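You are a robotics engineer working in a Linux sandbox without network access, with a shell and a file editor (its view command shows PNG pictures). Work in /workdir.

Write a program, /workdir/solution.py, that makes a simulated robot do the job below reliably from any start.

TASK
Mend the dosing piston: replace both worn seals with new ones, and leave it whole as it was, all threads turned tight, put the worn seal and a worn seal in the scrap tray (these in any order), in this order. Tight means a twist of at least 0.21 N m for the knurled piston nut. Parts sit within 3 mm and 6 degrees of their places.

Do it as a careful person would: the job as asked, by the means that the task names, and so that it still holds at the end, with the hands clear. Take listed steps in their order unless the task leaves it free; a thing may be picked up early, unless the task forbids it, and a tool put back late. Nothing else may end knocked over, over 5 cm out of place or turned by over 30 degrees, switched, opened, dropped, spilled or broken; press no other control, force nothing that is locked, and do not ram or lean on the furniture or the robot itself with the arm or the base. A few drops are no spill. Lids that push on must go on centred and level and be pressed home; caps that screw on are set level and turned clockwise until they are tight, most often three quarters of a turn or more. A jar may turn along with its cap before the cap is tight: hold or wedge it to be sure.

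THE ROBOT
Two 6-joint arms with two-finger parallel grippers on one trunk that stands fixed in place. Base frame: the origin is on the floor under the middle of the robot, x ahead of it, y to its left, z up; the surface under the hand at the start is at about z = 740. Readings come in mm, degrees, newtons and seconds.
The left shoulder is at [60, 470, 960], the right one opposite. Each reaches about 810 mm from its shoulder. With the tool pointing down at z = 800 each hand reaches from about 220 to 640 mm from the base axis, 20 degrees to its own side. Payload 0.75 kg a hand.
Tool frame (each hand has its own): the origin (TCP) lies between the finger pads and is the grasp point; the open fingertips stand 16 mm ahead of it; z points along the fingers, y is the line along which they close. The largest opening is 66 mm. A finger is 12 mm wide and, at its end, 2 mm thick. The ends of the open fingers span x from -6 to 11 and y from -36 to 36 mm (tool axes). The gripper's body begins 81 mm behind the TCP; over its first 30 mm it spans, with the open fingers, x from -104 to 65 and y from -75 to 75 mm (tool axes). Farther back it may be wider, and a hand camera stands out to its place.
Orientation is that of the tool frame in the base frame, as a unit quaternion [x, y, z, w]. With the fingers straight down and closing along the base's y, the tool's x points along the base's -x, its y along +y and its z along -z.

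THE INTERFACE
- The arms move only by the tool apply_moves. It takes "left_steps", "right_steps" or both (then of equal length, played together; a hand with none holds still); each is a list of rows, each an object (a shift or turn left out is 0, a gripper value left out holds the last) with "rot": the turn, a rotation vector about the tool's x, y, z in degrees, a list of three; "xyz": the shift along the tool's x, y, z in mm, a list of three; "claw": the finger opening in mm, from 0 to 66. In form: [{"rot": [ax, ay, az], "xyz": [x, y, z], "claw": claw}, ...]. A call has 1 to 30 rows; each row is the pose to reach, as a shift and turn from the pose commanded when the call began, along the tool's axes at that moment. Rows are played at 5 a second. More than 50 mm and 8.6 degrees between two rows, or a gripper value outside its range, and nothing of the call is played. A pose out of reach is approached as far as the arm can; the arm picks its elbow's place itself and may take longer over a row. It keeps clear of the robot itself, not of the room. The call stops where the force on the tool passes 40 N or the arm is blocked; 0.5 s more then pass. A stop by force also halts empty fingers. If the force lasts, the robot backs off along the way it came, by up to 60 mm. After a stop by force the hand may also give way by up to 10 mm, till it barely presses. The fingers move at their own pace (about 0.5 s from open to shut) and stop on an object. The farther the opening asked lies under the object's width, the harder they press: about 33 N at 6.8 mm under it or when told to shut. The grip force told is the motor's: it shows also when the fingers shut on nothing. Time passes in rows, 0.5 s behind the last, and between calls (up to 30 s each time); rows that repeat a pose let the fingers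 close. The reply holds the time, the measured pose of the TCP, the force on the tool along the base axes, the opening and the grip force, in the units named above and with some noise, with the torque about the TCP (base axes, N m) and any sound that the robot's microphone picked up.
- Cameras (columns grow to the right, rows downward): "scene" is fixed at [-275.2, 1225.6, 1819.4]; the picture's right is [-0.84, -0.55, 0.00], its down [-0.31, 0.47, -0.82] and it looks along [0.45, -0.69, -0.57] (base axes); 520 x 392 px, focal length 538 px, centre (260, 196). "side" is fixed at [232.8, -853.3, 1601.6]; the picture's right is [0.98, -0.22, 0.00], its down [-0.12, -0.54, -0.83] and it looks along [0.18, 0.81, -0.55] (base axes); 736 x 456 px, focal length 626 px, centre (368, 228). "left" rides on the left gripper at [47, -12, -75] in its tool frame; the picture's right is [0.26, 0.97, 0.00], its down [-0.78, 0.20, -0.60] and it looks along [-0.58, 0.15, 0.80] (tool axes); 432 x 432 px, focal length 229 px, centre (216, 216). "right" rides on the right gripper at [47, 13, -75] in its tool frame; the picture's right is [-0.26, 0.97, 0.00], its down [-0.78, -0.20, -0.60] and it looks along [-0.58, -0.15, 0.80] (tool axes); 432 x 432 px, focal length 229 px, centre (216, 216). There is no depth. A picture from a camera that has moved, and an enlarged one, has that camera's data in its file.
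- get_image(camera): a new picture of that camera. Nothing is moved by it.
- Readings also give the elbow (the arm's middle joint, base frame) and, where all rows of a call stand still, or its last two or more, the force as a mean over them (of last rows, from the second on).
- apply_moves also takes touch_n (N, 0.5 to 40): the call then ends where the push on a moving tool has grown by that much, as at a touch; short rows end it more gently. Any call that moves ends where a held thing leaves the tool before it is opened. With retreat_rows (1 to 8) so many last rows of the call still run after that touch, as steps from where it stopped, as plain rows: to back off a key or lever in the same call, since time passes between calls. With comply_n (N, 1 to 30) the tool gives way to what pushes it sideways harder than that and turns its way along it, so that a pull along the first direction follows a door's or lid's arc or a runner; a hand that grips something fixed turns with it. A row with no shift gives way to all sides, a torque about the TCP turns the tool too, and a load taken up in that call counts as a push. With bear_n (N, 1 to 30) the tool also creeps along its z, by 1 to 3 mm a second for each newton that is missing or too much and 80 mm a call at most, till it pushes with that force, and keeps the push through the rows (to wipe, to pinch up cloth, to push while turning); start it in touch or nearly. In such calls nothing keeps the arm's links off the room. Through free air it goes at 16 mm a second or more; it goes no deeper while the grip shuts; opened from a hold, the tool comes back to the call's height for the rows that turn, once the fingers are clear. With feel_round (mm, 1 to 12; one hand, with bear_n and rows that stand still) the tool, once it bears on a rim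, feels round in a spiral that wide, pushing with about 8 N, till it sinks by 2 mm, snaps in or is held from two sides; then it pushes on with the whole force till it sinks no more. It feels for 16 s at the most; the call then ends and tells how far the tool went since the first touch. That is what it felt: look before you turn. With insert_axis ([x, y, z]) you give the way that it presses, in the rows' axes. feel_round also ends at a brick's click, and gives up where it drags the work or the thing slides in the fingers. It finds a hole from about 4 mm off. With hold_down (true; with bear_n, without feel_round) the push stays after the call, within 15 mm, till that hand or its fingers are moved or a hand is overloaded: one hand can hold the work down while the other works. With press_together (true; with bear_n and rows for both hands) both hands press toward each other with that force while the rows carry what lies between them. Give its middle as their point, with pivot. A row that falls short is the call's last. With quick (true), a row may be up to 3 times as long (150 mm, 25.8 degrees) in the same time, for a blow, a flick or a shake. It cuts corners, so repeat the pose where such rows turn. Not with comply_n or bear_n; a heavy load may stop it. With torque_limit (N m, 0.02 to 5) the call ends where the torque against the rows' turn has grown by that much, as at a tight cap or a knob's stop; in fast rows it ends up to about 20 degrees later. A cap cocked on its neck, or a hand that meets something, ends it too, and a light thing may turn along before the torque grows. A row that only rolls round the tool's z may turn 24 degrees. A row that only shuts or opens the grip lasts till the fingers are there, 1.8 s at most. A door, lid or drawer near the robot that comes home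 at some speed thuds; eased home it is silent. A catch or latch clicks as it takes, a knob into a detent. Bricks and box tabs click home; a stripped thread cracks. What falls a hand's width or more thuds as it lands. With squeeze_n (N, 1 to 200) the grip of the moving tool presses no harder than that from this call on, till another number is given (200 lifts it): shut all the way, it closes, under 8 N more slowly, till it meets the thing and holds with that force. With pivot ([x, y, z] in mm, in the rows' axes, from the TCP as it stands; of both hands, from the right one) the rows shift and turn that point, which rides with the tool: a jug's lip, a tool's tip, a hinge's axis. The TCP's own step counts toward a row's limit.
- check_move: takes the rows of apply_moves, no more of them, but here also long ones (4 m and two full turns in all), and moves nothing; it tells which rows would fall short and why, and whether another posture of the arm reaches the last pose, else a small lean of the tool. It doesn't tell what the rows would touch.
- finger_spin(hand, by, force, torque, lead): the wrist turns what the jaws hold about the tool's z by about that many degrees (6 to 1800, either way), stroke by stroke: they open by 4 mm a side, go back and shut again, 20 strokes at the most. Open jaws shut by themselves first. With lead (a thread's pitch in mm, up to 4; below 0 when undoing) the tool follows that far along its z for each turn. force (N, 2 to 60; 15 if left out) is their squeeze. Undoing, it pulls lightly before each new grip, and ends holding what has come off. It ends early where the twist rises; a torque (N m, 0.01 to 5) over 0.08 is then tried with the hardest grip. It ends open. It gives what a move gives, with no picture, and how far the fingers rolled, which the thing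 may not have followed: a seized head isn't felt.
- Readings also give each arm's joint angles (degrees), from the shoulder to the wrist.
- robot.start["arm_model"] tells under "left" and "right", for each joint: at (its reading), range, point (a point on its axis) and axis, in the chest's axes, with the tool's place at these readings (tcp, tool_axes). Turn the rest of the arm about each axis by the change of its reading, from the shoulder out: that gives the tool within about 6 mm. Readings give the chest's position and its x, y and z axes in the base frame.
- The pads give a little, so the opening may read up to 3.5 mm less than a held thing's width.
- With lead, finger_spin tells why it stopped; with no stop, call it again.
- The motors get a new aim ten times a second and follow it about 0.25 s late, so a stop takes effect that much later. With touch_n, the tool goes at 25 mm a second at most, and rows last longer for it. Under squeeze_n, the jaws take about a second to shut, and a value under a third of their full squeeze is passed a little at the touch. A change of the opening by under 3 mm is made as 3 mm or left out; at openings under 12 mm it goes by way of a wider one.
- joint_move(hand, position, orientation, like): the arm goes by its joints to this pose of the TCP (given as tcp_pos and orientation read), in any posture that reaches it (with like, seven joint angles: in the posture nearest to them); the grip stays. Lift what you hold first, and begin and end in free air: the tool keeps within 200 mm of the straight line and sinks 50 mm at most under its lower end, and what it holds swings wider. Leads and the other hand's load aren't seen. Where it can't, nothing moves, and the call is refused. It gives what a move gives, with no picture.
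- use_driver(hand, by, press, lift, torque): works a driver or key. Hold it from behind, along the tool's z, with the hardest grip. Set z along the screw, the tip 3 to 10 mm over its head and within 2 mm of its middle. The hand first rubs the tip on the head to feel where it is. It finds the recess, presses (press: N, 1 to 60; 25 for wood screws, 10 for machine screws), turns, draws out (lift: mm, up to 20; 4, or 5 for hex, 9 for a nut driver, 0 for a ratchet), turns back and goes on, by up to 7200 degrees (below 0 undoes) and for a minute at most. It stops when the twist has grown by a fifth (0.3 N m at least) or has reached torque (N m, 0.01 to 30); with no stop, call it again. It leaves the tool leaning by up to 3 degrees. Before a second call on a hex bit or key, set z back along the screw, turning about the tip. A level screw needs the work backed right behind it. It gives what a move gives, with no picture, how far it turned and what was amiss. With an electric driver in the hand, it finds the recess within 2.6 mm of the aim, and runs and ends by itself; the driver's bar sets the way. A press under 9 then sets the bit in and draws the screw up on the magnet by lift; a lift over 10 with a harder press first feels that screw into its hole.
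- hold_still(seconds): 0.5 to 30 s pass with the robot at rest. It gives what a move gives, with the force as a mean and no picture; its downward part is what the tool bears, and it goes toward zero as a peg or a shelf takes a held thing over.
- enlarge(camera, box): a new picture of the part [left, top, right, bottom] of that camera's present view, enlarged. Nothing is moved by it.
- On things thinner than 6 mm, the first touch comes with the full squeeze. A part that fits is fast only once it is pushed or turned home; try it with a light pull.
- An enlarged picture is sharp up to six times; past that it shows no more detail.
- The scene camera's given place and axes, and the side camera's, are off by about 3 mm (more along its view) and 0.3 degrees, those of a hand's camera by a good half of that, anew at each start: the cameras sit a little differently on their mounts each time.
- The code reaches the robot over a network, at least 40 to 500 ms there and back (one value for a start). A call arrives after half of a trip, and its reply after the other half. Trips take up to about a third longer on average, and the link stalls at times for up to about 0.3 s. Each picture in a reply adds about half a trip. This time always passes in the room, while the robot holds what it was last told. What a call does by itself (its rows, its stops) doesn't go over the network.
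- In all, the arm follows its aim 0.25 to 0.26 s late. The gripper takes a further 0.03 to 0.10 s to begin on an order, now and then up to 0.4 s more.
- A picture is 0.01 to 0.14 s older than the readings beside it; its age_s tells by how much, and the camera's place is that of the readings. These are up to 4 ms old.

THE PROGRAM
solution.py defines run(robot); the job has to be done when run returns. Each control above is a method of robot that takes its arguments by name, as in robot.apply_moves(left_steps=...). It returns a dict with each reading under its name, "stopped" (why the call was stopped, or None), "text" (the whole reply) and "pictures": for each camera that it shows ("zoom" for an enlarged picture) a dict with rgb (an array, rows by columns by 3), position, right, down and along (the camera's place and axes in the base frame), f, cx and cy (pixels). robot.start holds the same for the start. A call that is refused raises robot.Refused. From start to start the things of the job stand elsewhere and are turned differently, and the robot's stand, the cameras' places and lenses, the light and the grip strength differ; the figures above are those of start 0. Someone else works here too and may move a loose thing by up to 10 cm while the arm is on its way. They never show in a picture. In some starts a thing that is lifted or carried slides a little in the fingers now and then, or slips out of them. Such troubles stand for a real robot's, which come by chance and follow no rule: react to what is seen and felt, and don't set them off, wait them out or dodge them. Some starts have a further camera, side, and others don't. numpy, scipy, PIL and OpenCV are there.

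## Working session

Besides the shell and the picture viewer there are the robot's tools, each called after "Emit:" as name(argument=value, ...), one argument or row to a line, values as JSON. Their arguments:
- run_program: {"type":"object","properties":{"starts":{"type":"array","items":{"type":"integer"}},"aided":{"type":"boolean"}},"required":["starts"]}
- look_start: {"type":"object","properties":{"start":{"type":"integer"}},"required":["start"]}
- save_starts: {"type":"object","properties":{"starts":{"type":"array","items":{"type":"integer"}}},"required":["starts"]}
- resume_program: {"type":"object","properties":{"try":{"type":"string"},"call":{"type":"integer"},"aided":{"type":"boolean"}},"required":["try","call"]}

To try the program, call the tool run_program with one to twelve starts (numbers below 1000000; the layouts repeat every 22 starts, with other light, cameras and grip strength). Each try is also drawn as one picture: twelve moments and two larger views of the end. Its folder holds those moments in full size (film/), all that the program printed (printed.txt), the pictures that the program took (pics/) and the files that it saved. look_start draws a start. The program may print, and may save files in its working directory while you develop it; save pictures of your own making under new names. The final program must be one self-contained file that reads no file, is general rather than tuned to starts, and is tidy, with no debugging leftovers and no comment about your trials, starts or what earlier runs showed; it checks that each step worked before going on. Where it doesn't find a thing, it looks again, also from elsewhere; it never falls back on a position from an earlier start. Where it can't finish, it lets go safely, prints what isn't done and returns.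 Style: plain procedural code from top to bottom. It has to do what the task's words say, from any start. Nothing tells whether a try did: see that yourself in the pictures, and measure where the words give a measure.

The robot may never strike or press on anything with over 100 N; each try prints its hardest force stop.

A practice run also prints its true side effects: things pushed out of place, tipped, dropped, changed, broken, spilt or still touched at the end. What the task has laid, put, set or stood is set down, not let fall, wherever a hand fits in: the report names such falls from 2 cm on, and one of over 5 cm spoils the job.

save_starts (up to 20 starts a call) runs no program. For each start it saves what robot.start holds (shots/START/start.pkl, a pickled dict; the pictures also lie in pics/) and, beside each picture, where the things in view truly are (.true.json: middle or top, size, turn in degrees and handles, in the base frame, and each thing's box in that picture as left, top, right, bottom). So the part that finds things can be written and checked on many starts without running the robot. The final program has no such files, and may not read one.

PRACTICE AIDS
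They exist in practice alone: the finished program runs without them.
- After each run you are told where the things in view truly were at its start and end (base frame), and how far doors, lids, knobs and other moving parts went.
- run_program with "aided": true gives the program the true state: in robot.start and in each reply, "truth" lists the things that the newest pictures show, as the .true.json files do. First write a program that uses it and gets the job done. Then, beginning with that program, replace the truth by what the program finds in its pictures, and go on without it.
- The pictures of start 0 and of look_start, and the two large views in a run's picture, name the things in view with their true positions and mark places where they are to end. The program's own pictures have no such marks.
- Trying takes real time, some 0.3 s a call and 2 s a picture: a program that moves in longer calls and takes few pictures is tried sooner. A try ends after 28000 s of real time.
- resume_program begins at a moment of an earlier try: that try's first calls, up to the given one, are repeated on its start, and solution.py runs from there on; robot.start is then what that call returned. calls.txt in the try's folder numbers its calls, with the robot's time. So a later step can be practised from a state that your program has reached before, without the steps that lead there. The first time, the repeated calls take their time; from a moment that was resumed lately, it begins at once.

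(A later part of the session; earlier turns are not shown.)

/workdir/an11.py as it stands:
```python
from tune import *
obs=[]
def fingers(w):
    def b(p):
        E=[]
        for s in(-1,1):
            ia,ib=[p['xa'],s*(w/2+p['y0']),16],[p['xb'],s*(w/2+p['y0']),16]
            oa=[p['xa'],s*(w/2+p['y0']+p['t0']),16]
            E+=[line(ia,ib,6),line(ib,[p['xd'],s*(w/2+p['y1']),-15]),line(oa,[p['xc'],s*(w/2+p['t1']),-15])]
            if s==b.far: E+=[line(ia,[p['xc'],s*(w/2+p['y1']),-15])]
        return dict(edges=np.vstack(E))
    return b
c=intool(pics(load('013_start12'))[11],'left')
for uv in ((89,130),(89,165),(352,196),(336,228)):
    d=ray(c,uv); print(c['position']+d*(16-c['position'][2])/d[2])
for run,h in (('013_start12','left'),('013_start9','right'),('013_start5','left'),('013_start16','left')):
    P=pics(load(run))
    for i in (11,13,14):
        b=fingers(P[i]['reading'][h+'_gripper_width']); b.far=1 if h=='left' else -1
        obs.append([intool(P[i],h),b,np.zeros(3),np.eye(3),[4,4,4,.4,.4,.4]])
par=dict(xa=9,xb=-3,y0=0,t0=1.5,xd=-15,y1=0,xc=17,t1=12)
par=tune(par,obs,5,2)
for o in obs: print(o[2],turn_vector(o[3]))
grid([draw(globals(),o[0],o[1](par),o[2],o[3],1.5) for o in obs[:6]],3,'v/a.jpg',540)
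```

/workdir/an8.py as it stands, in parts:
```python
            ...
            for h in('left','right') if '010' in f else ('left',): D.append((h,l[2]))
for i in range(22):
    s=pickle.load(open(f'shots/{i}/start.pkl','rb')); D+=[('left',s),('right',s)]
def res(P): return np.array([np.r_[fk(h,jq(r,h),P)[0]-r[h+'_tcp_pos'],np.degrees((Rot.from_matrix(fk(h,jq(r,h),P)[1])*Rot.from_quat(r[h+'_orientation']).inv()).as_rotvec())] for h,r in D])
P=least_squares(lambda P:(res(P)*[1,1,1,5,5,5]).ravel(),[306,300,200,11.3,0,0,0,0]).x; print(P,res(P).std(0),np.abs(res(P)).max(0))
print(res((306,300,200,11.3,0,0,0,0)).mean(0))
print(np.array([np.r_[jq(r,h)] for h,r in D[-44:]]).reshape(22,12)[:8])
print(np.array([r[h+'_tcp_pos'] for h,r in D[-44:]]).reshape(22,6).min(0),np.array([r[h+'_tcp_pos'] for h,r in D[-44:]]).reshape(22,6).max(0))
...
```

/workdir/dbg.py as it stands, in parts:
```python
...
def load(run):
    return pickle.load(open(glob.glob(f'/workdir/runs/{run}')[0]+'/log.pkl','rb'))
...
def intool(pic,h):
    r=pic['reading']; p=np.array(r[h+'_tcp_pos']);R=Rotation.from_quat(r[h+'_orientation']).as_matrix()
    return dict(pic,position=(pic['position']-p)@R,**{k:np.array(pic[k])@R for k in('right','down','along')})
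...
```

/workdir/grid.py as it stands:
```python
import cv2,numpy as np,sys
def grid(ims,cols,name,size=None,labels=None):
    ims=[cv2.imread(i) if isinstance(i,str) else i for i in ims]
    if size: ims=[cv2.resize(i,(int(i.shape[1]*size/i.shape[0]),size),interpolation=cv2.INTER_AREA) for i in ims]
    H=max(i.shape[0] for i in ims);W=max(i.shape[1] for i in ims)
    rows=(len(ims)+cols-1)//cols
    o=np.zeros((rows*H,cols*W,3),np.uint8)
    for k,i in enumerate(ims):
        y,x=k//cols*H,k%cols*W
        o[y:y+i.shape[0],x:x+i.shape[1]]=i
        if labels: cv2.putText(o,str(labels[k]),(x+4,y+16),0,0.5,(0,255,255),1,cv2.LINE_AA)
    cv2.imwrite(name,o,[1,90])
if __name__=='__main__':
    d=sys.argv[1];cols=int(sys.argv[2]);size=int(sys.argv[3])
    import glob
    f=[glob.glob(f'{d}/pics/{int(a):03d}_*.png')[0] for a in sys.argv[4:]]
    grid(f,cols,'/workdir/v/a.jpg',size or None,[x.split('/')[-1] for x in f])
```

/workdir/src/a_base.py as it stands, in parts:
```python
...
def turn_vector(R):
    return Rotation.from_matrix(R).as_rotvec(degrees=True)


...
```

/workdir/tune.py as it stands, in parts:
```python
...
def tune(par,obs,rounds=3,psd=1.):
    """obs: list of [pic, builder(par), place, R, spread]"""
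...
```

View /workdir/v/a.jpg

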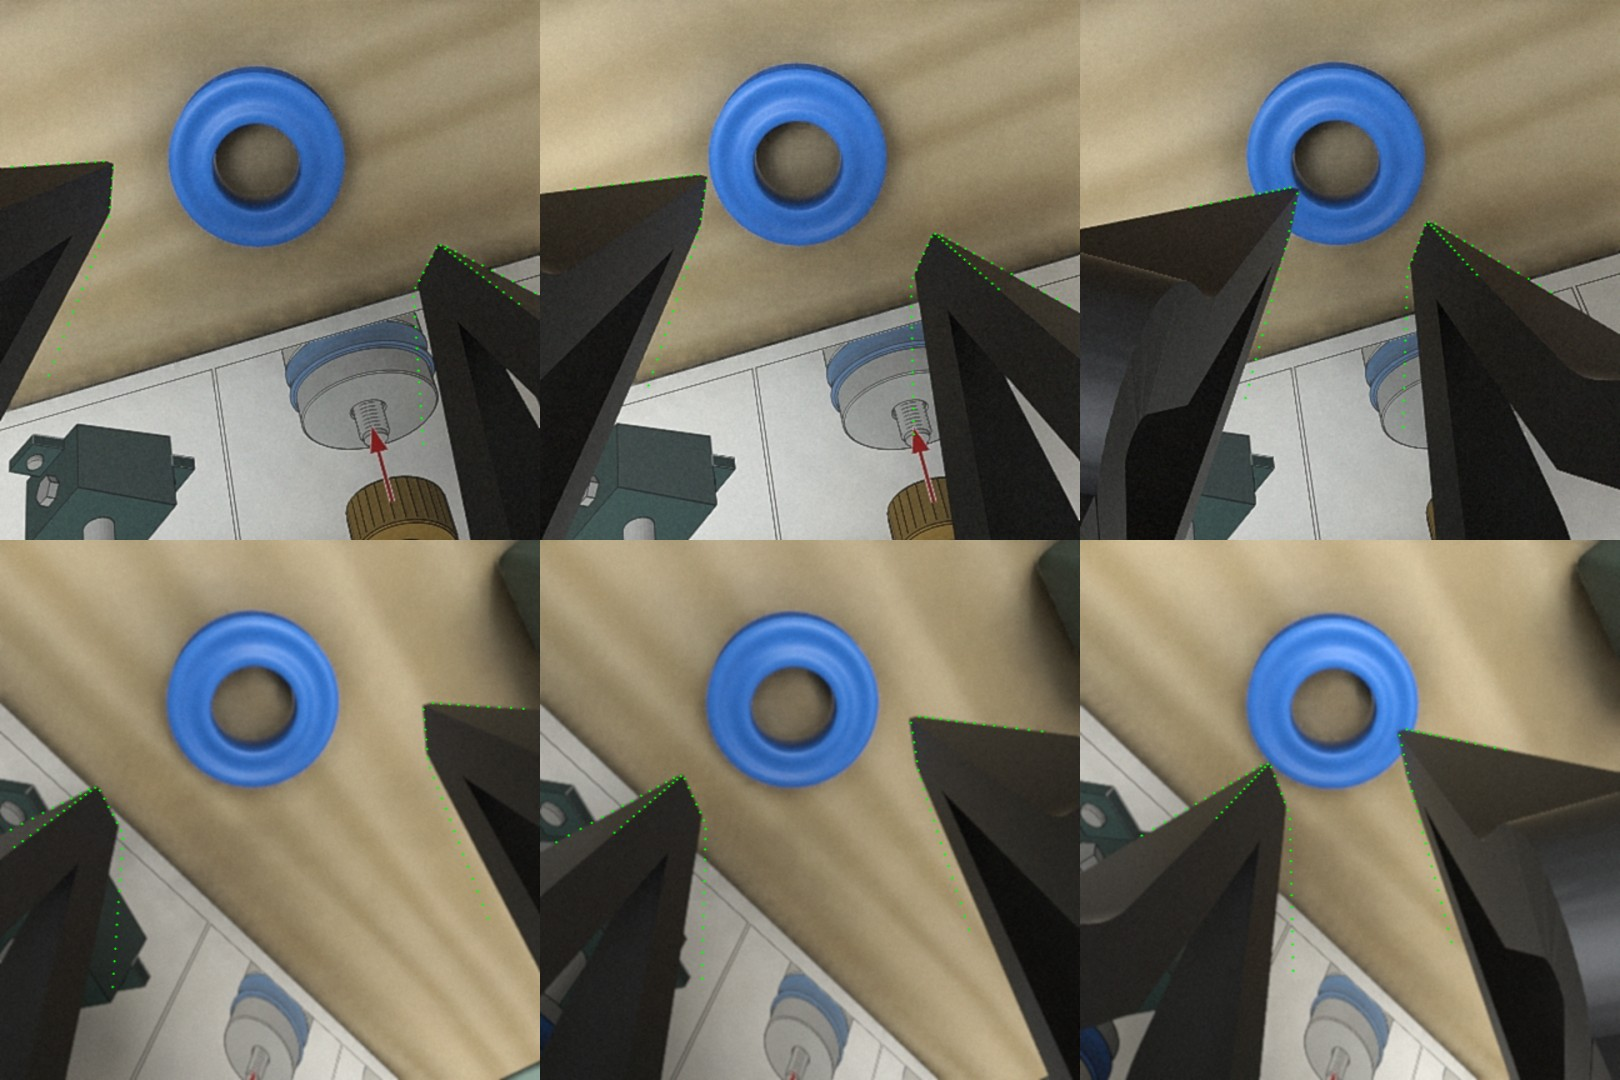

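```bash
cd /workdir; python3 - <<'E'
s=open('an11.py').read()
s=s.replace("par=dict(xa=9,xb=-3,y0=0,t0=1.5,xd=-15,y1=0,xc=17,t1=12)","""for i in range(22):
    st=pickle.load(open(f'shots/{i}/start.pkl','rb'))
    for h in ('left','right'):
        b=fingers(st[h+'_gripper_width']); b.far=1 if h=='left' else -1
        obs.append([intool(dict(st['pictures'][h],reading=st),h),b,np.zeros(3),np.eye(3),[4,4,4,.4,.4,.4]])
par=dict(xa=8.6,xb=-1.8,y0=0,t0=1.1,xd=-13,y1=2.3,xc=15.5,t1=13.6)""").replace("for o in obs: print(o[2],turn_vector(o[3]))","C=np.array([o[2] for o in obs]); print(C[:12].reshape(4,9)); print(C[12::2].mean(0),C[13::2].mean(0),C[12:].std(0))").replace("tune(par,obs,5,2)","tune(par,obs,4,3)")
open('an11.py','w').write(s)
E
python3 an11.py | tail -9
```

```text
 0.94 0.83 0.9  0.81 0.87 0.84 0.87 0.85 0.93 0.86 0.9  0.82 0.9 ]
q [0.93 0.92 0.91 0.85 0.89 0.82 0.93 0.92 0.88 0.78 0.63 0.62 0.88 0.91 0.86 0.92 0.84 0.92 0.87 0.94 0.84 0.91 0.87 0.93 0.85 0.9  0.85 0.95 0.8  0.93 0.83 0.89 0.81 0.94 0.85 0.9  0.87 0.93 0.84 0.56 0.86 0.93 0.8
 0.94 0.84 0.91 0.82 0.87 0.84 0.9  0.86 0.93 0.86 0.91 0.83 0.91]
xa=8.89(0.29) xb=-1.24(0.31) y0=-0.13(0.08) t0=0.53(0.25) xd=-11.98(0.39) y1=2.78(0.14) xc=14.65(0.29) t1=15.56(0.31)
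[[-1.28  0.91  0.01 -1.19  0.59  0.32 -1.    0.55 -0.27]
 [-0.44 -1.23 -0.79 -0.32 -1.19 -1.17 -0.46 -1.15 -1.41]
 [ 0.16 -0.43 -1.86  0.36 -0.5  -1.92  0.41 -0.71 -2.  ]
 [ 1.76 -0.59 -4.13  0.9  -1.11 -0.25  0.62 -0.65 -0.09]]
[ 0.26 -0.03 -1.54] [-0.15 -0.16 -1.05] [1.41 1.03 1.41]
```

View /workdir/v/a.jpg

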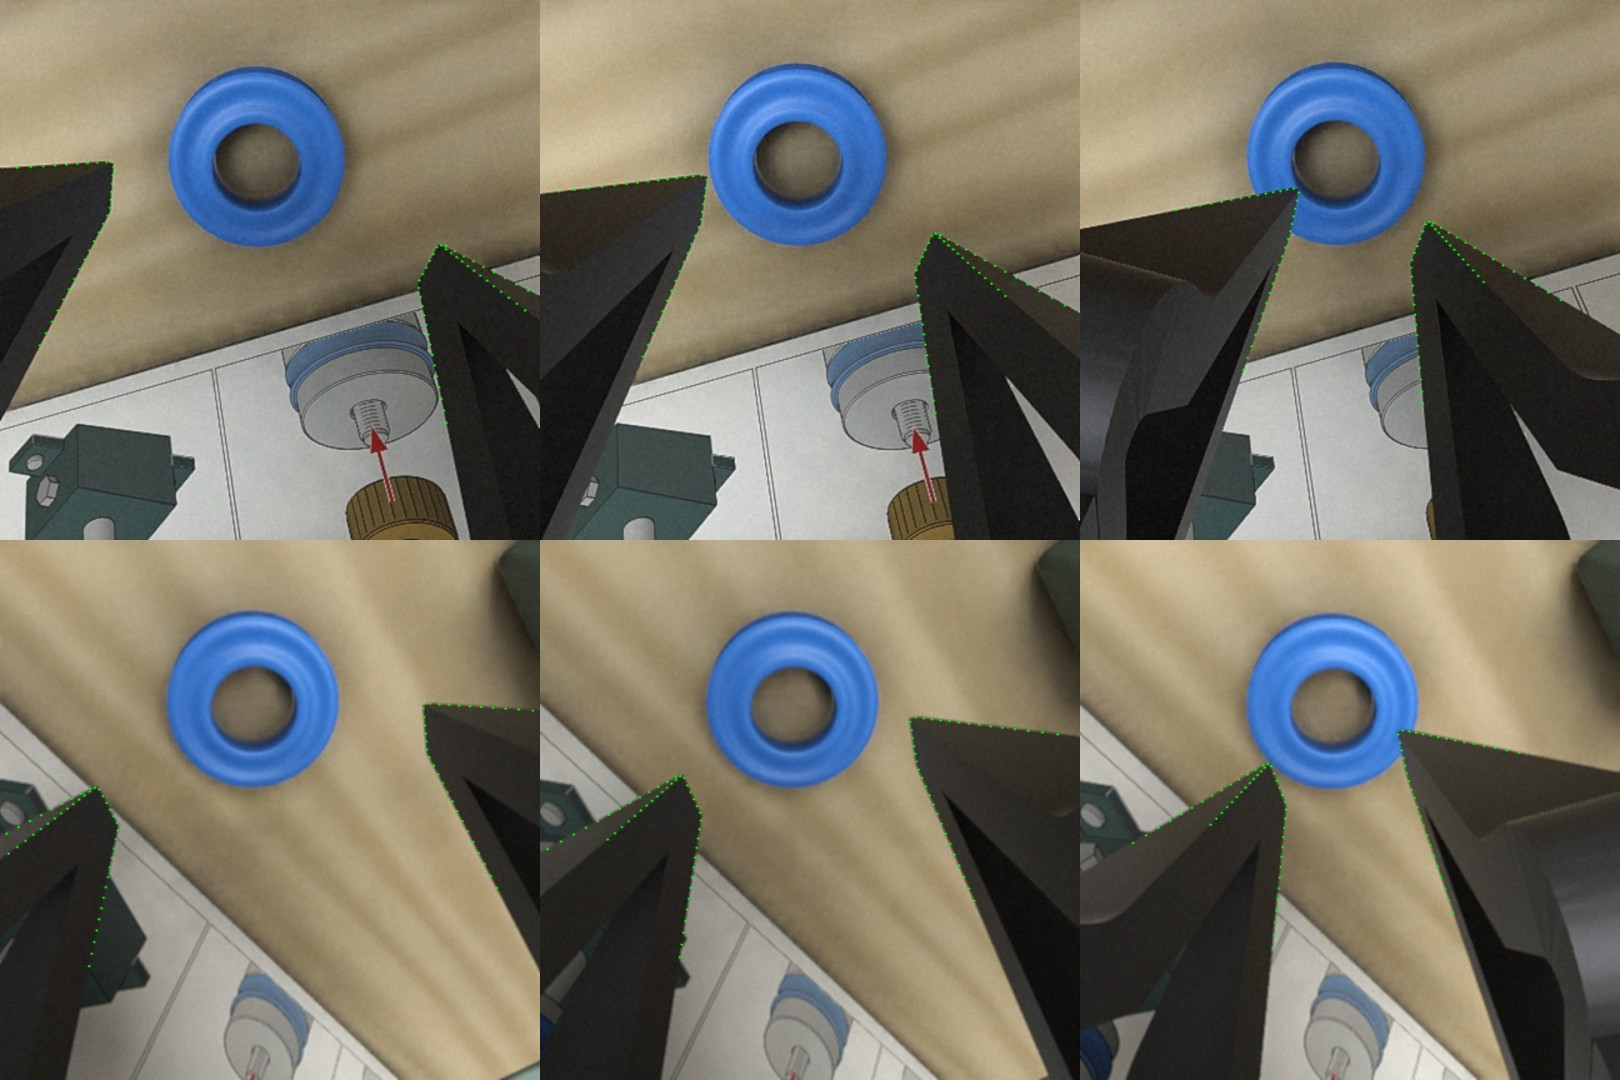

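```bash
cd /workdir; ls; ls src exp runs | head -100; cat build.sh; cat src/a_base.py
```

```text
an1.py
an10.py
an11.py
an2.py
an3.py
an4.py
an5.py
an6.py
an7.py
an8.py
an9.py
build.sh
dbg.py
exp
grid.py
kin.py
mont.py
pics
plot.py
runs
shots
solution.py
src
start0
tools_list.py
tools_reach.py
tune.py
v
exp:
e1.py
e2.py
e3.py
e4.py
e5.py
e6.py
e7.py
e8.py
e9.py
lib0.py
lib1.py
lib2.py
proj.py
vis0.py

runs:
003_start4
004_start4
005_start4
006_start26
006_start4
007_start4
008_start0
008_start22
008_start44
009_start4
010_start4
011_start22
011_start4
012_start1
013_start12
013_start16
013_start5
013_start9

src:
a_base.py
b_fit.py
z_debug.py
#!/bin/bash
# usage: build.sh files...   (debug build)
cd /workdir; cat "$@" > solution.py; python3 -c "import ast;ast.parse(open('solution.py').read())"
"""Mends the dosing piston.

The nut is undone and the parts are parked on the table, the stack is built up again with the two new seals,
the nut is turned tight and the worn seals are laid in the scrap tray.

The arms' readings are off by some millimetres and degrees, so every place is measured with the hand's own
camera just before it is used, by fitting the outline of the thing to the picture. Units: mm, degrees, N.
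"""
import cv2
import numpy as np
from scipy.spatial.transform import Rotation

UP = np.array([0., 0., 1.])
TABLE = 740.

# The arms. Joints: waist, shoulder, elbow, forearm roll, wrist pitch, wrist roll.
SHOULDER = {'left': np.array([60., 470., 960.]), 'right': np.array([60., -470., 960.])}
UPPER_ARM, FOREARM, HAND, BEND = 305.9, 299.9, 199.9, 11.24
JOINT_MIN = np.array([-120, -60, 24, -100, 12, -171])
JOINT_MAX = np.array([120, 69, 160, 100, 122, 171])
FRICTION = np.array([.3, .8, .45, .15, .15, .28])       # how far a moving joint trails its aim
WIDEST = 66.

S = {}      # all that is known of the robot and the work


class Trouble(Exception):
    """A step that could not be done."""


# ---------------------------------------------------------------- geometry and kinematics

def turn(vector):
    return Rotation.from_rotvec(vector, degrees=True).as_matrix()


def turn_vector(R):
    return Rotation.from_matrix(R).as_rotvec(degrees=True)


def length(v):
    return np.linalg.norm(v, axis=-1)


def tilt_to(axis):
    """The shortest turn that takes the vertical to this axis."""
    side = np.cross(UP, axis)
    return turn(side / (length(side) + 1e-12) * np.degrees(np.arctan2(length(side), axis[2])))


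def tilt_angle(R):
    return np.degrees(np.arccos(np.clip(R[2, 2], -1, 1)))


def upright(hand, p, yaw=0., lean=0.):
    """Fingers down, turned by yaw from the arm's plane and leaning about their closing line."""
    out = p - SHOULDER[hand]
    return turn([0, 0, np.degrees(np.arctan2(out[1], out[0])) + yaw]) @ turn([0, 180 - lean, 0])


def forward(hand, q):
    swing = turn([0, 0, q[0]])
    upper, fore = swing @ turn([0, q[1] + BEND, 0]), swing @ turn([0, q[1] + q[2], 0])
    R = fore @ Rotation.from_euler('ZYZ', q[3:], degrees=True).as_matrix()
    return SHOULDER[hand] + UPPER_ARM * upper[:, 2] + FOREARM * fore[:, 2] + HAND * R[:, 2], R


def inverse(hand, p, R, margin=0.):
    """The joint angles for a pose of the tool, or None where it is out of reach."""
    wrist = p - HAND * R[:, 2] - SHOULDER[hand]
    cosine = (wrist @ wrist - UPPER_ARM ** 2 - FOREARM ** 2) / (2 * UPPER_ARM * FOREARM)
    if abs(cosine) >= 1:
        return None
    bend = np.arccos(cosine)
    upper = np.arctan2(length(wrist[:2]), wrist[2]) - np.arctan2(FOREARM * np.sin(bend), UPPER_ARM + FOREARM * cosine)
    swing, upper, bend = np.degrees([np.arctan2(wrist[1], wrist[0]), upper, bend])
    M = (turn([0, 0, swing]) @ turn([0, upper + bend, 0])).T @ R
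    q = np.r_[swing, upper - BEND, bend + BEND,
              np.degrees([np.arctan2(M[1, 2], M[0, 2]), np.arccos(np.clip(M[2, 2], -1, 1)), np.arctan2(M[2, 1], -M[2, 0])])]
    room = margin * np.array([1, .3, 1, 1, 1, 1])
    return q if (q >= JOINT_MIN + room).all() and (q <= JOINT_MAX - room).all() else None


def between(hand, q0, q1, fractions):
    """Joint angles along the way from one posture to another, with the tool on a straight line."""
    p0, p1 = forward(hand, q0)[0], forward(hand, q1)[0]
    path = []
    for t in fractions:
        plain = q0 + t * (q1 - q0)
        q = inverse(hand, p0 + t * (p1 - p0), forward(hand, plain)[1])
        path.append(plain if q is None or abs(q[5] - plain[5]) > 90 else q)
    return path


def sag(q):
    """How far the arm's weight pulls each joint off its aim."""
    upper, fore, hand = np.sin(np.radians([q[1] + BEND, q[1] + q[2], q[1] + q[2] + q[4]])) * [UPPER_ARM, FOREARM, HAND]
    return np.array([0, (upper + .8 * fore + .2 * hand) / 360, (fore + .3 * hand) / 460, 0, hand / 670, 0])


# ---------------------------------------------------------------- moving

def call(control, **arguments):
    reply = getattr(S['robot'], control)(**arguments)
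    record(control, arguments, reply)  #D
    if 'clock' in reply:
        S['reading'] = reply
    return reply


def joint_signs(hand):
    side = -1 if hand == 'left' else 1
    return np.array([side, 1, 1, side, 1, side])


def joints(hand):
    return np.delete(S['reading'][hand + '_joint angles'], 2) * joint_signs(hand)


def tool(hand):
    reading = S['reading']
    return np.array(reading[hand + '_tcp_pos'], float), Rotation.from_quat(reading[hand + '_orientation']).as_matrix()


def opening(hand):
    return S['reading'][hand + '_gripper_width']


def jump(hand, q):
    """Goes to a posture through free air. After it, the motors' aim is known exactly."""
    aim = q - sag(q)
    p, R = forward(hand, aim)
    call('joint_move', hand=hand, position=p.tolist(), orientation=Rotation.from_matrix(R).as_quat().tolist(),
         like=np.insert(aim * joint_signs(hand), 2, 0).tolist())
    S['aim'][hand], S['adrift'][hand] = aim, False


def play(hand, aims, claw=None, **options):
    """Plays a list of joint aims as rows. Tells whether all of them were played."""
    for first in range(0, len(aims), 30):
        p0, R0 = forward(hand, S['aim'][hand])
        rows = []
        for q in aims[first:first + 30]:
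            p, R = forward(hand, q)
            rows.append({'xyz': ((p - p0) @ R0).tolist(), 'rot': turn_vector(R0.T @ R).tolist()})
            if claw is not None:
                rows[-1]['claw'] = float(claw)
        reply = call('apply_moves', **{hand + '_steps': rows}, **options)
        S['aim'][hand] = q
        if reply['stopped'] or 'out of reach' in reply['text']:
            note('stopped', reply['stopped'], [t for t in reply['text'].split('\n') if 'out of reach' in t])  #D
            S['aim'][hand], S['adrift'][hand] = joints(hand) - sag(q) * .6, True
            return False
    return True


def glide(hand, p, R, claw=None, last=1.5, fastest=32.):
    """Moves the tool along a straight line, slowing down toward its end, with sag and friction allowed for."""
    q0, q1 = joints(hand), inverse(hand, p, R)
    if q1 is None:
        raise Trouble('a pose is out of reach')
    way = max(length(p - tool(hand)[0]), 4.5 * length(q1[3:] - q0[3:]), 4.5 * length(turn_vector(R @ tool(hand)[1].T)), .1)
    left, step = [0.], last
    while left[-1] + step < way * .97:
        left.append(left[-1] + step)
        step = min(fastest, 2 * step)
    aims, heading, mark = [], np.zeros(6), q0
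    for q in between(hand, q0, q1, 1 - np.array(left[::-1]) / way):
        moved = np.abs(q - mark) > .08
        heading, mark = np.where(moved, np.sign(q - mark), heading), np.where(moved, q, mark)
        aims.append(q - sag(q) + heading * FRICTION)
    done = play(hand, aims, claw)
    note_move(hand, p, q1, heading, last)  #D
    return done


def nudge_aim(hand, shift):
    """The aim that shifts the tool by a few millimetres with the elbow and wrist alone, which stick the least."""
    q = joints(hand)
    rates = np.array([forward(hand, q + .1 * unit)[0] - forward(hand, q)[0] for unit in np.eye(6)[2:5]]) * 10
    step = np.r_[0, 0, np.linalg.solve(rates.T, shift), 0]
    return q + step - sag(q) + np.tanh(step / .08) * FRICTION * .6


def settle(hand, p, within=.7):
    """Trims the tool's place."""
    for _ in range(6):
        miss = p - tool(hand)[0]
        if length(miss[:2]) < within and abs(miss[2]) < 1.5 * within:
            break
        play(hand, [nudge_aim(hand, miss)])
    note('   settled', _, tool(hand)[0] - p)  #D


def relax(hand, claw=None, rows=1):
    """Takes all push out of the arm where it stands."""
    q = joints(hand)
    return play(hand, [q - sag(q)] * rows, claw)
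```

```bash
cd /workdir; cat src/b_fit.py; cat src/z_debug.py; cat dbg.py; cat tune.py; cat an11.py
```

```text
# ---------------------------------------------------------------- fitting outlines to pictures

def project(picture, points):
    d = np.asarray(points, float) - picture['position']
    depth = np.maximum(d @ picture['along'], 1.)
    return np.stack([picture['cx'] - .5 + picture['f'] * (d @ picture['right']) / depth,
                     picture['cy'] - .5 + picture['f'] * (d @ picture['down']) / depth], -1)


def inside(picture, pixels, border=3):
    return (pixels > border).all(-1) & (pixels < np.array(picture['rgb'].shape[1::-1]) - border - 1).all(-1)


def sample(image, pixels):
    pixels = pixels.astype(np.float32)
    return cv2.remap(image, pixels[..., 0], pixels[..., 1], cv2.INTER_LINEAR, borderMode=cv2.BORDER_REPLICATE)


def log_image(picture, blur=.8):
    return cv2.GaussianBlur(np.log(picture['rgb'].astype(np.float32) + 25), (0, 0), blur)


def colour_dot(a, b):
    """Product of two colour differences, in which hue counts for more than brightness."""
    grey = a.mean(-1) * b.mean(-1)
    return grey + 3 * ((a * b).sum(-1) - 3 * grey)


def edge_field(image, blur):
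    """For each pixel, the doubled direction of the edge there, with a length near 1 on clear edges."""
    gx, gy = cv2.Sobel(image, -1, 1, 0) * blur / 8, cv2.Sobel(image, -1, 0, 1) * blur / 8
    xx, xy, yy = colour_dot(gx, gx), colour_dot(gx, gy), colour_dot(gy, gy)
    return np.dstack([xx - yy, 2 * xy]) / (xx + yy + .03 ** 2)[..., None]


def circle(radius, z):
    """Edge points, each with its direction."""
    a = np.linspace(0, 2 * np.pi, int(max(36, 3.5 * radius)), endpoint=False)
    return np.c_[radius * np.cos(a), radius * np.sin(a), np.full(len(a), z), -np.sin(a), np.cos(a), 0 * a]


def line(start, end, step=2.5):
    way = np.subtract(end, start)
    count = int(length(way) / step) + 1
    return np.c_[start + np.outer(np.arange(count) + .5, way) / count, np.tile(way / length(way), (count, 1))]


def hidden(points, eye, shape):
    """Which points the shape's own rings and boxes hide from the eye."""
    sight = eye - points
    sight = np.where(np.abs(sight) < 1e-9, 1e-9, sight)
    covered = np.zeros(len(points), bool)
    for outer, inner, low, high in shape.get('rings', ()):
        first, last = np.sort(np.clip((np.array([[low], [high]]) - points[:, 2]) / sight[:, 2], 0, 1), 0)
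        nearest = np.clip(-(points[:, :2] * sight[:, :2]).sum(1) / (sight[:, :2] ** 2).sum(1), first, last)
        radii = length(points[:, :2] + np.array([first, last, nearest])[..., None] * sight[:, :2])
        covered |= (last > first + 1e-4) & (radii[2] < outer - .05) & (radii[:2].max(0) > inner + .05)
    for low, high in shape.get('boxes', ()):
        a, b = (np.add(low, .05) - points) / sight, (np.subtract(high, .05) - points) / sight
        covered |= np.maximum(np.minimum(a, b).max(1), 0) < np.minimum(np.maximum(a, b).min(1), 1)
    return covered


def in_sight(picture, points):
    """Which points lie within the picture and are not behind the hand or what it holds."""
    pixels = project(picture, points)
    seen = inside(picture, pixels)
    if 'mask' in picture:
        column, row = pixels[seen].round().astype(int).T
        seen[seen] = picture['mask'][row, column] == 0
    return seen


def visible_edges(picture, shape, place, R):
    """The edge points that the picture can show, with their pixels and the normals of the edges there."""
    edges = shape['edges']
    edges = edges[~hidden(edges[:, :3], (picture['position'] - place) @ R, shape) & in_sight(picture, edges[:, :3] @ R.T + place)]
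    pixels = project(picture, edges[:, :3] @ R.T + place)
    along = project(picture, (edges[:, :3] + .1 * edges[:, 3:]) @ R.T + place) - pixels
    return edges[:, :3], pixels, np.c_[along[:, 1], -along[:, 0]] / (length(along)[:, None] + 1e-9)


def nearest_edges(image, pixels, normals, reach):
    """Looks across each edge point for the picture's own edge. Gives its offset and how clear it is."""
    steps = np.arange(-reach - 1, reach + 1.01, .5)
    across = pixels[:, None] + steps[:, None] * normals[:, None]
    profile = sum(sample(image, across + k * normals[:, None, ::-1] * [-1, 1]) for k in range(-2, 3)) / 5
    change = profile[:, 2:] - profile[:, :-2]
    slope, steps = np.sqrt(np.maximum(colour_dot(change, change), 0)), steps[1:-1]
    peaks = np.zeros_like(slope)
    peaks[:, 1:-1] = slope[:, 1:-1] * (slope[:, 1:-1] >= slope[:, 2:]) * (slope[:, 1:-1] > slope[:, :-2])
    best = np.argmax(peaks / (peaks + .12) * np.exp(-.5 * (steps / (.6 * reach)) ** 2), 1).clip(1, len(steps) - 2)
    rows = np.arange(len(best))
    before, top, after = (slope[rows, best + k] for k in (-1, 0, 1))
    offset = steps[best] + .25 * np.clip((before - after) / np.minimum(before - 2 * top + after, -1e-6), -1, 1)
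    return offset, peaks[rows, best] ** 2 / (peaks[rows, best] ** 2 + .035 ** 2)


def rough_poses(picture, shape, place, R, spread):
    """Tries many poses round a guess, ever more finely, and gives the few whose outline fits best."""
    points, _, normals = visible_edges(picture, shape, place, R)
    if len(points) < 12:
        return []
    every = len(points) // 150 + 1
    points, (nx, ny) = points[::every], normals[::every].T
    scale = picture['f'] / ((place - picture['position']) @ picture['along'])
    dice, changes = np.random.default_rng(0), np.zeros((1, 6))
    for share, blur, keep in ((1, max(.8, max(spread[:3]) / 12), 60), (.3, .6, 30), (.12, .35, 15), (.05, .2, 4)):
        blur = max(1., blur * scale)
        changes = np.vstack([changes, dice.choice(changes, 3000) + dice.uniform(-share, share, (3000, 6)) * spread])
        tried = points @ (turn(changes[:, 3:]) @ R).transpose(0, 2, 1) + place + changes[:, None, :3]
        field = sample(edge_field(log_image(picture, blur), blur), project(picture, tried))
        changes = changes[np.argsort(-(field[..., 0] * (nx ** 2 - ny ** 2) + field[..., 1] * 2 * nx * ny).mean(1))[:keep]]
    return [(place + change[:3], turn(change[3:]) @ R) for change in changes]


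def fit(picture, shape, guess, guess_R, spread):
    """The pose of a shape in a picture, and the share of its edges found there.

    spread tells how far the pose may be from the guess: three shifts and three turns."""
    spread, image, best = np.array(spread, float), log_image(picture), (guess, guess_R, 0.)
    stiffness = 1 / (spread / 2 + 1e-3) ** 2
    for place, R in rough_poses(picture, shape, guess, guess_R, spread):
        for reach in (4, 3, 2.5, 2.5):
            points, pixels, normals = visible_edges(picture, shape, place, R)
            if len(points) < 12:
                break
            offset, clear = nearest_edges(image, pixels, normals, reach)
            found = pixels + offset[:, None] * normals
            for _ in range(4):
                arms = points @ R.T
                pixels = project(picture, arms + place)
                miss = ((found - pixels) * normals).sum(1)
                rates = np.stack([((project(picture, arms + place + .01 * unit) - pixels) * normals).sum(1) * 100 for unit in np.eye(3)], 1)
                rates = np.c_[rates, np.radians(np.cross(arms, rates))]
                weighted = rates.T * clear / (1 + (miss / (.22 * reach)) ** 2) / 4
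                change = np.linalg.solve(weighted @ rates + np.diag(stiffness),
                                         weighted @ miss + np.r_[guess - place, turn_vector(guess_R @ R.T)] * stiffness)
                place, R = place + change[:3], turn(change[3:]) @ R
        else:
            best = max(best, (place, R, float(np.mean(clear * np.exp(-.5 * miss ** 2)))), key=lambda result: result[2])
    note_fit(picture, shape, guess, guess_R, spread, best)  #D
    return best
import pickle as _pickle
np.set_printoptions(precision=2, suppress=True, linewidth=220)
LOG = []
MOVES = []
OUT = open('log.txt', 'w')
def note(*a):
    print('%4d %6.1f' % (len(LOG), S['reading']['clock']), *[round(x, 2) if isinstance(x, float) else x for x in a], file=OUT, flush=True)
def record(control, arguments, reply):
    pics = {c: dict(p, rgb=cv2.imencode('.png', p['rgb'])[1]) for c, p in reply.get('pictures', {}).items()}
    LOG.append((control, arguments, {a: b for a, b in reply.items() if a != 'pictures'}, pics, {a: b for a, b in S['reading'].items() if a not in ('pictures', 'truth')}))
    if 'heard' in reply.get('text', ''):
        note('HEARD', [t for t in reply['text'].split('\n') if 'heard' in t])
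def note_move(hand, p, q, heading, last):
    MOVES.append((len(LOG), hand, p, q, heading, last, tool(hand)[0], joints(hand), S['aim'][hand], opening(hand)))
FITS = []
def dump():
    _pickle.dump(dict(log=LOG, moves=MOVES, fits=FITS), open('log.pkl', 'wb'))
def thing(name):
    return [np.array(t.get('centre', t.get('top')), float) for t in S['robot'].start['truth'] if t['name'] == name]
def note_fit(picture, shape, guess, guess_R, spread, best):
    FITS.append(dict(n=picture.get('n'), cam={k: v for k, v in picture.items() if k not in ('rgb', 'mask')}, mask=cv2.imencode('.png', picture['mask'])[1] if 'mask' in picture else None, shape={k: (v.astype(np.float32) if k == 'edges' else v) for k, v in shape.items()}, guess=(guess, guess_R, spread), best=best))
import pickle,cv2,numpy as np,glob
from grid import grid
from scipy.spatial.transform import Rotation
np.set_printoptions(precision=2,suppress=True,linewidth=220)
def load(run):
    return pickle.load(open(glob.glob(f'/workdir/runs/{run}')[0]+'/log.pkl','rb'))
def pics(D):
    out=[]
    for i,l in enumerate(D['log']):
        for c,p in l[3].items():
            out.append(dict(p,rgb=cv2.imdecode(p['rgb'],1),n=i+1,reading=l[4],cam=l[1]['camera'],truth=l[2].get('truth')))
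    return out
def bgr(p): return np.ascontiguousarray(p['rgb'][:,:,::-1])
def use(g,*names):
    g.update(note=lambda *a:None,note_fit=lambda *a:None)
    for n in names: exec(open(f'/workdir/src/{n}.py').read(),g)
def draw(g,pic,shape,c,R,k=2,im=None):
    if im is None: im=cv2.resize(bgr(pic),None,fx=k,fy=k,interpolation=cv2.INTER_CUBIC)
    for u in g['visible_edges'](pic,shape,c,R)[1]: cv2.circle(im,tuple((((u+.5)*k-.5)*16).astype(int)),14,(0,255,0),-1,cv2.LINE_AA,4)
    return im
def intool(pic,h):
    r=pic['reading']; p=np.array(r[h+'_tcp_pos']);R=Rotation.from_quat(r[h+'_orientation']).as_matrix()
    return dict(pic,position=(pic['position']-p)@R,**{k:np.array(pic[k])@R for k in('right','down','along')})
def ray(c,uv): return c['along']+(uv[0]+.5-c['cx'])/c['f']*c['right']+(uv[1]+.5-c['cy'])/c['f']*c['down']
from dbg import *
use(globals(),'a_base','b_fit')
def circle(radius,z):
    a=np.linspace(0,2*np.pi,int(max(36,3.5*5*round(radius/5+.13))),endpoint=False)
    return np.c_[radius*np.cos(a),radius*np.sin(a),np.full(len(a),z),-np.sin(a),np.cos(a),0*a]
def line(start,end,n=14):
    way=np.subtract(end,start)
    return np.c_[start+np.outer(np.arange(n)+.5,way)/n,np.tile(way/length(way),(n,1))]
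def tune(par,obs,rounds=3,psd=1.):
    """obs: list of [pic, builder(par), place, R, spread]"""
    keys=list(par); par=dict(par); p0=dict(par)
    for it in range(rounds):
        H=np.eye(len(keys))/psd**2; g=np.array([p0[k]-par[k] for k in keys])/psd**2; qs=[]
        for o in obs:
            pic,b,c,R,sp=o[:5]; sh=b(par); c,R,q=fit(pic,sh,c,R,np.array(sp)*(1 if it==0 else .4)); o[2],o[3]=c,R; qs.append(q)
            X,uv,n=visible_edges(pic,sh,c,R); idx=[np.flatnonzero((sh['edges'][:,:3]==x).all(1))[0] for x in X]
            off,w=nearest_edges(log_image(pic),uv,n,3); w=w/(1+(off/1.)**2)/4
            f=lambda X,c=c,R=R:((project(pic,X@R.T+c)-uv)*n).sum(1)
            Jp=np.stack([f(b({**par,k:par[k]+.01})['edges'][idx,:3])*100 for k in keys],1)
            Jc=np.stack([f(X,c+.01*u)*100 for u in np.eye(3)]+[f(X,c,turn(.01*u)@R)*100 for u in np.eye(3)],1)
            C=np.linalg.inv(Jc.T@(Jc*w[:,None])+np.diag(1/(np.array(sp)/2+1e-3)**2)); B=Jp.T@(Jc*w[:,None])
            H+=Jp.T@(Jp*w[:,None])-B@C@B.T; g+=Jp.T@(w*off)-B@C@(Jc.T@(w*off))
        d=np.linalg.solve(H,g); par={k:par[k]+x for k,x in zip(keys,d)}
        print('q',np.array(qs))
    print(' '.join('%s=%.2f(%.2f)'%(k,par[k],s) for k,s in zip(keys,np.sqrt(np.diag(np.linalg.inv(H))))))
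    return par
from tune import *
obs=[]
def fingers(w):
    def b(p):
        E=[]
        for s in(-1,1):
            ia,ib=[p['xa'],s*(w/2+p['y0']),16],[p['xb'],s*(w/2+p['y0']),16]
            oa=[p['xa'],s*(w/2+p['y0']+p['t0']),16]
            E+=[line(ia,ib,6),line(ib,[p['xd'],s*(w/2+p['y1']),-15]),line(oa,[p['xc'],s*(w/2+p['t1']),-15])]
            if s==b.far: E+=[line(ia,[p['xc'],s*(w/2+p['y1']),-15])]
        return dict(edges=np.vstack(E))
    return b
c=intool(pics(load('013_start12'))[11],'left')
for uv in ((89,130),(89,165),(352,196),(336,228)):
    d=ray(c,uv); print(c['position']+d*(16-c['position'][2])/d[2])
for run,h in (('013_start12','left'),('013_start9','right'),('013_start5','left'),('013_start16','left')):
    P=pics(load(run))
    for i in (11,13,14):
        b=fingers(P[i]['reading'][h+'_gripper_width']); b.far=1 if h=='left' else -1
        obs.append([intool(P[i],h),b,np.zeros(3),np.eye(3),[4,4,4,.4,.4,.4]])
for i in range(22):
    st=pickle.load(open(f'shots/{i}/start.pkl','rb'))
    for h in ('left','right'):
        b=fingers(st[h+'_gripper_width']); b.far=1 if h=='left' else -1
        obs.append([intool(dict(st['pictures'][h],reading=st),h),b,np.zeros(3),np.eye(3),[4,4,4,.4,.4,.4]])
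par=dict(xa=8.6,xb=-1.8,y0=0,t0=1.1,xd=-13,y1=2.3,xc=15.5,t1=13.6)
par=tune(par,obs,4,3)
C=np.array([o[2] for o in obs]); print(C[:12].reshape(4,9)); print(C[12::2].mean(0),C[13::2].mean(0),C[12:].std(0))
grid([draw(globals(),o[0],o[1](par),o[2],o[3],1.5) for o in obs[:6]],3,'v/a.jpg',540)
```

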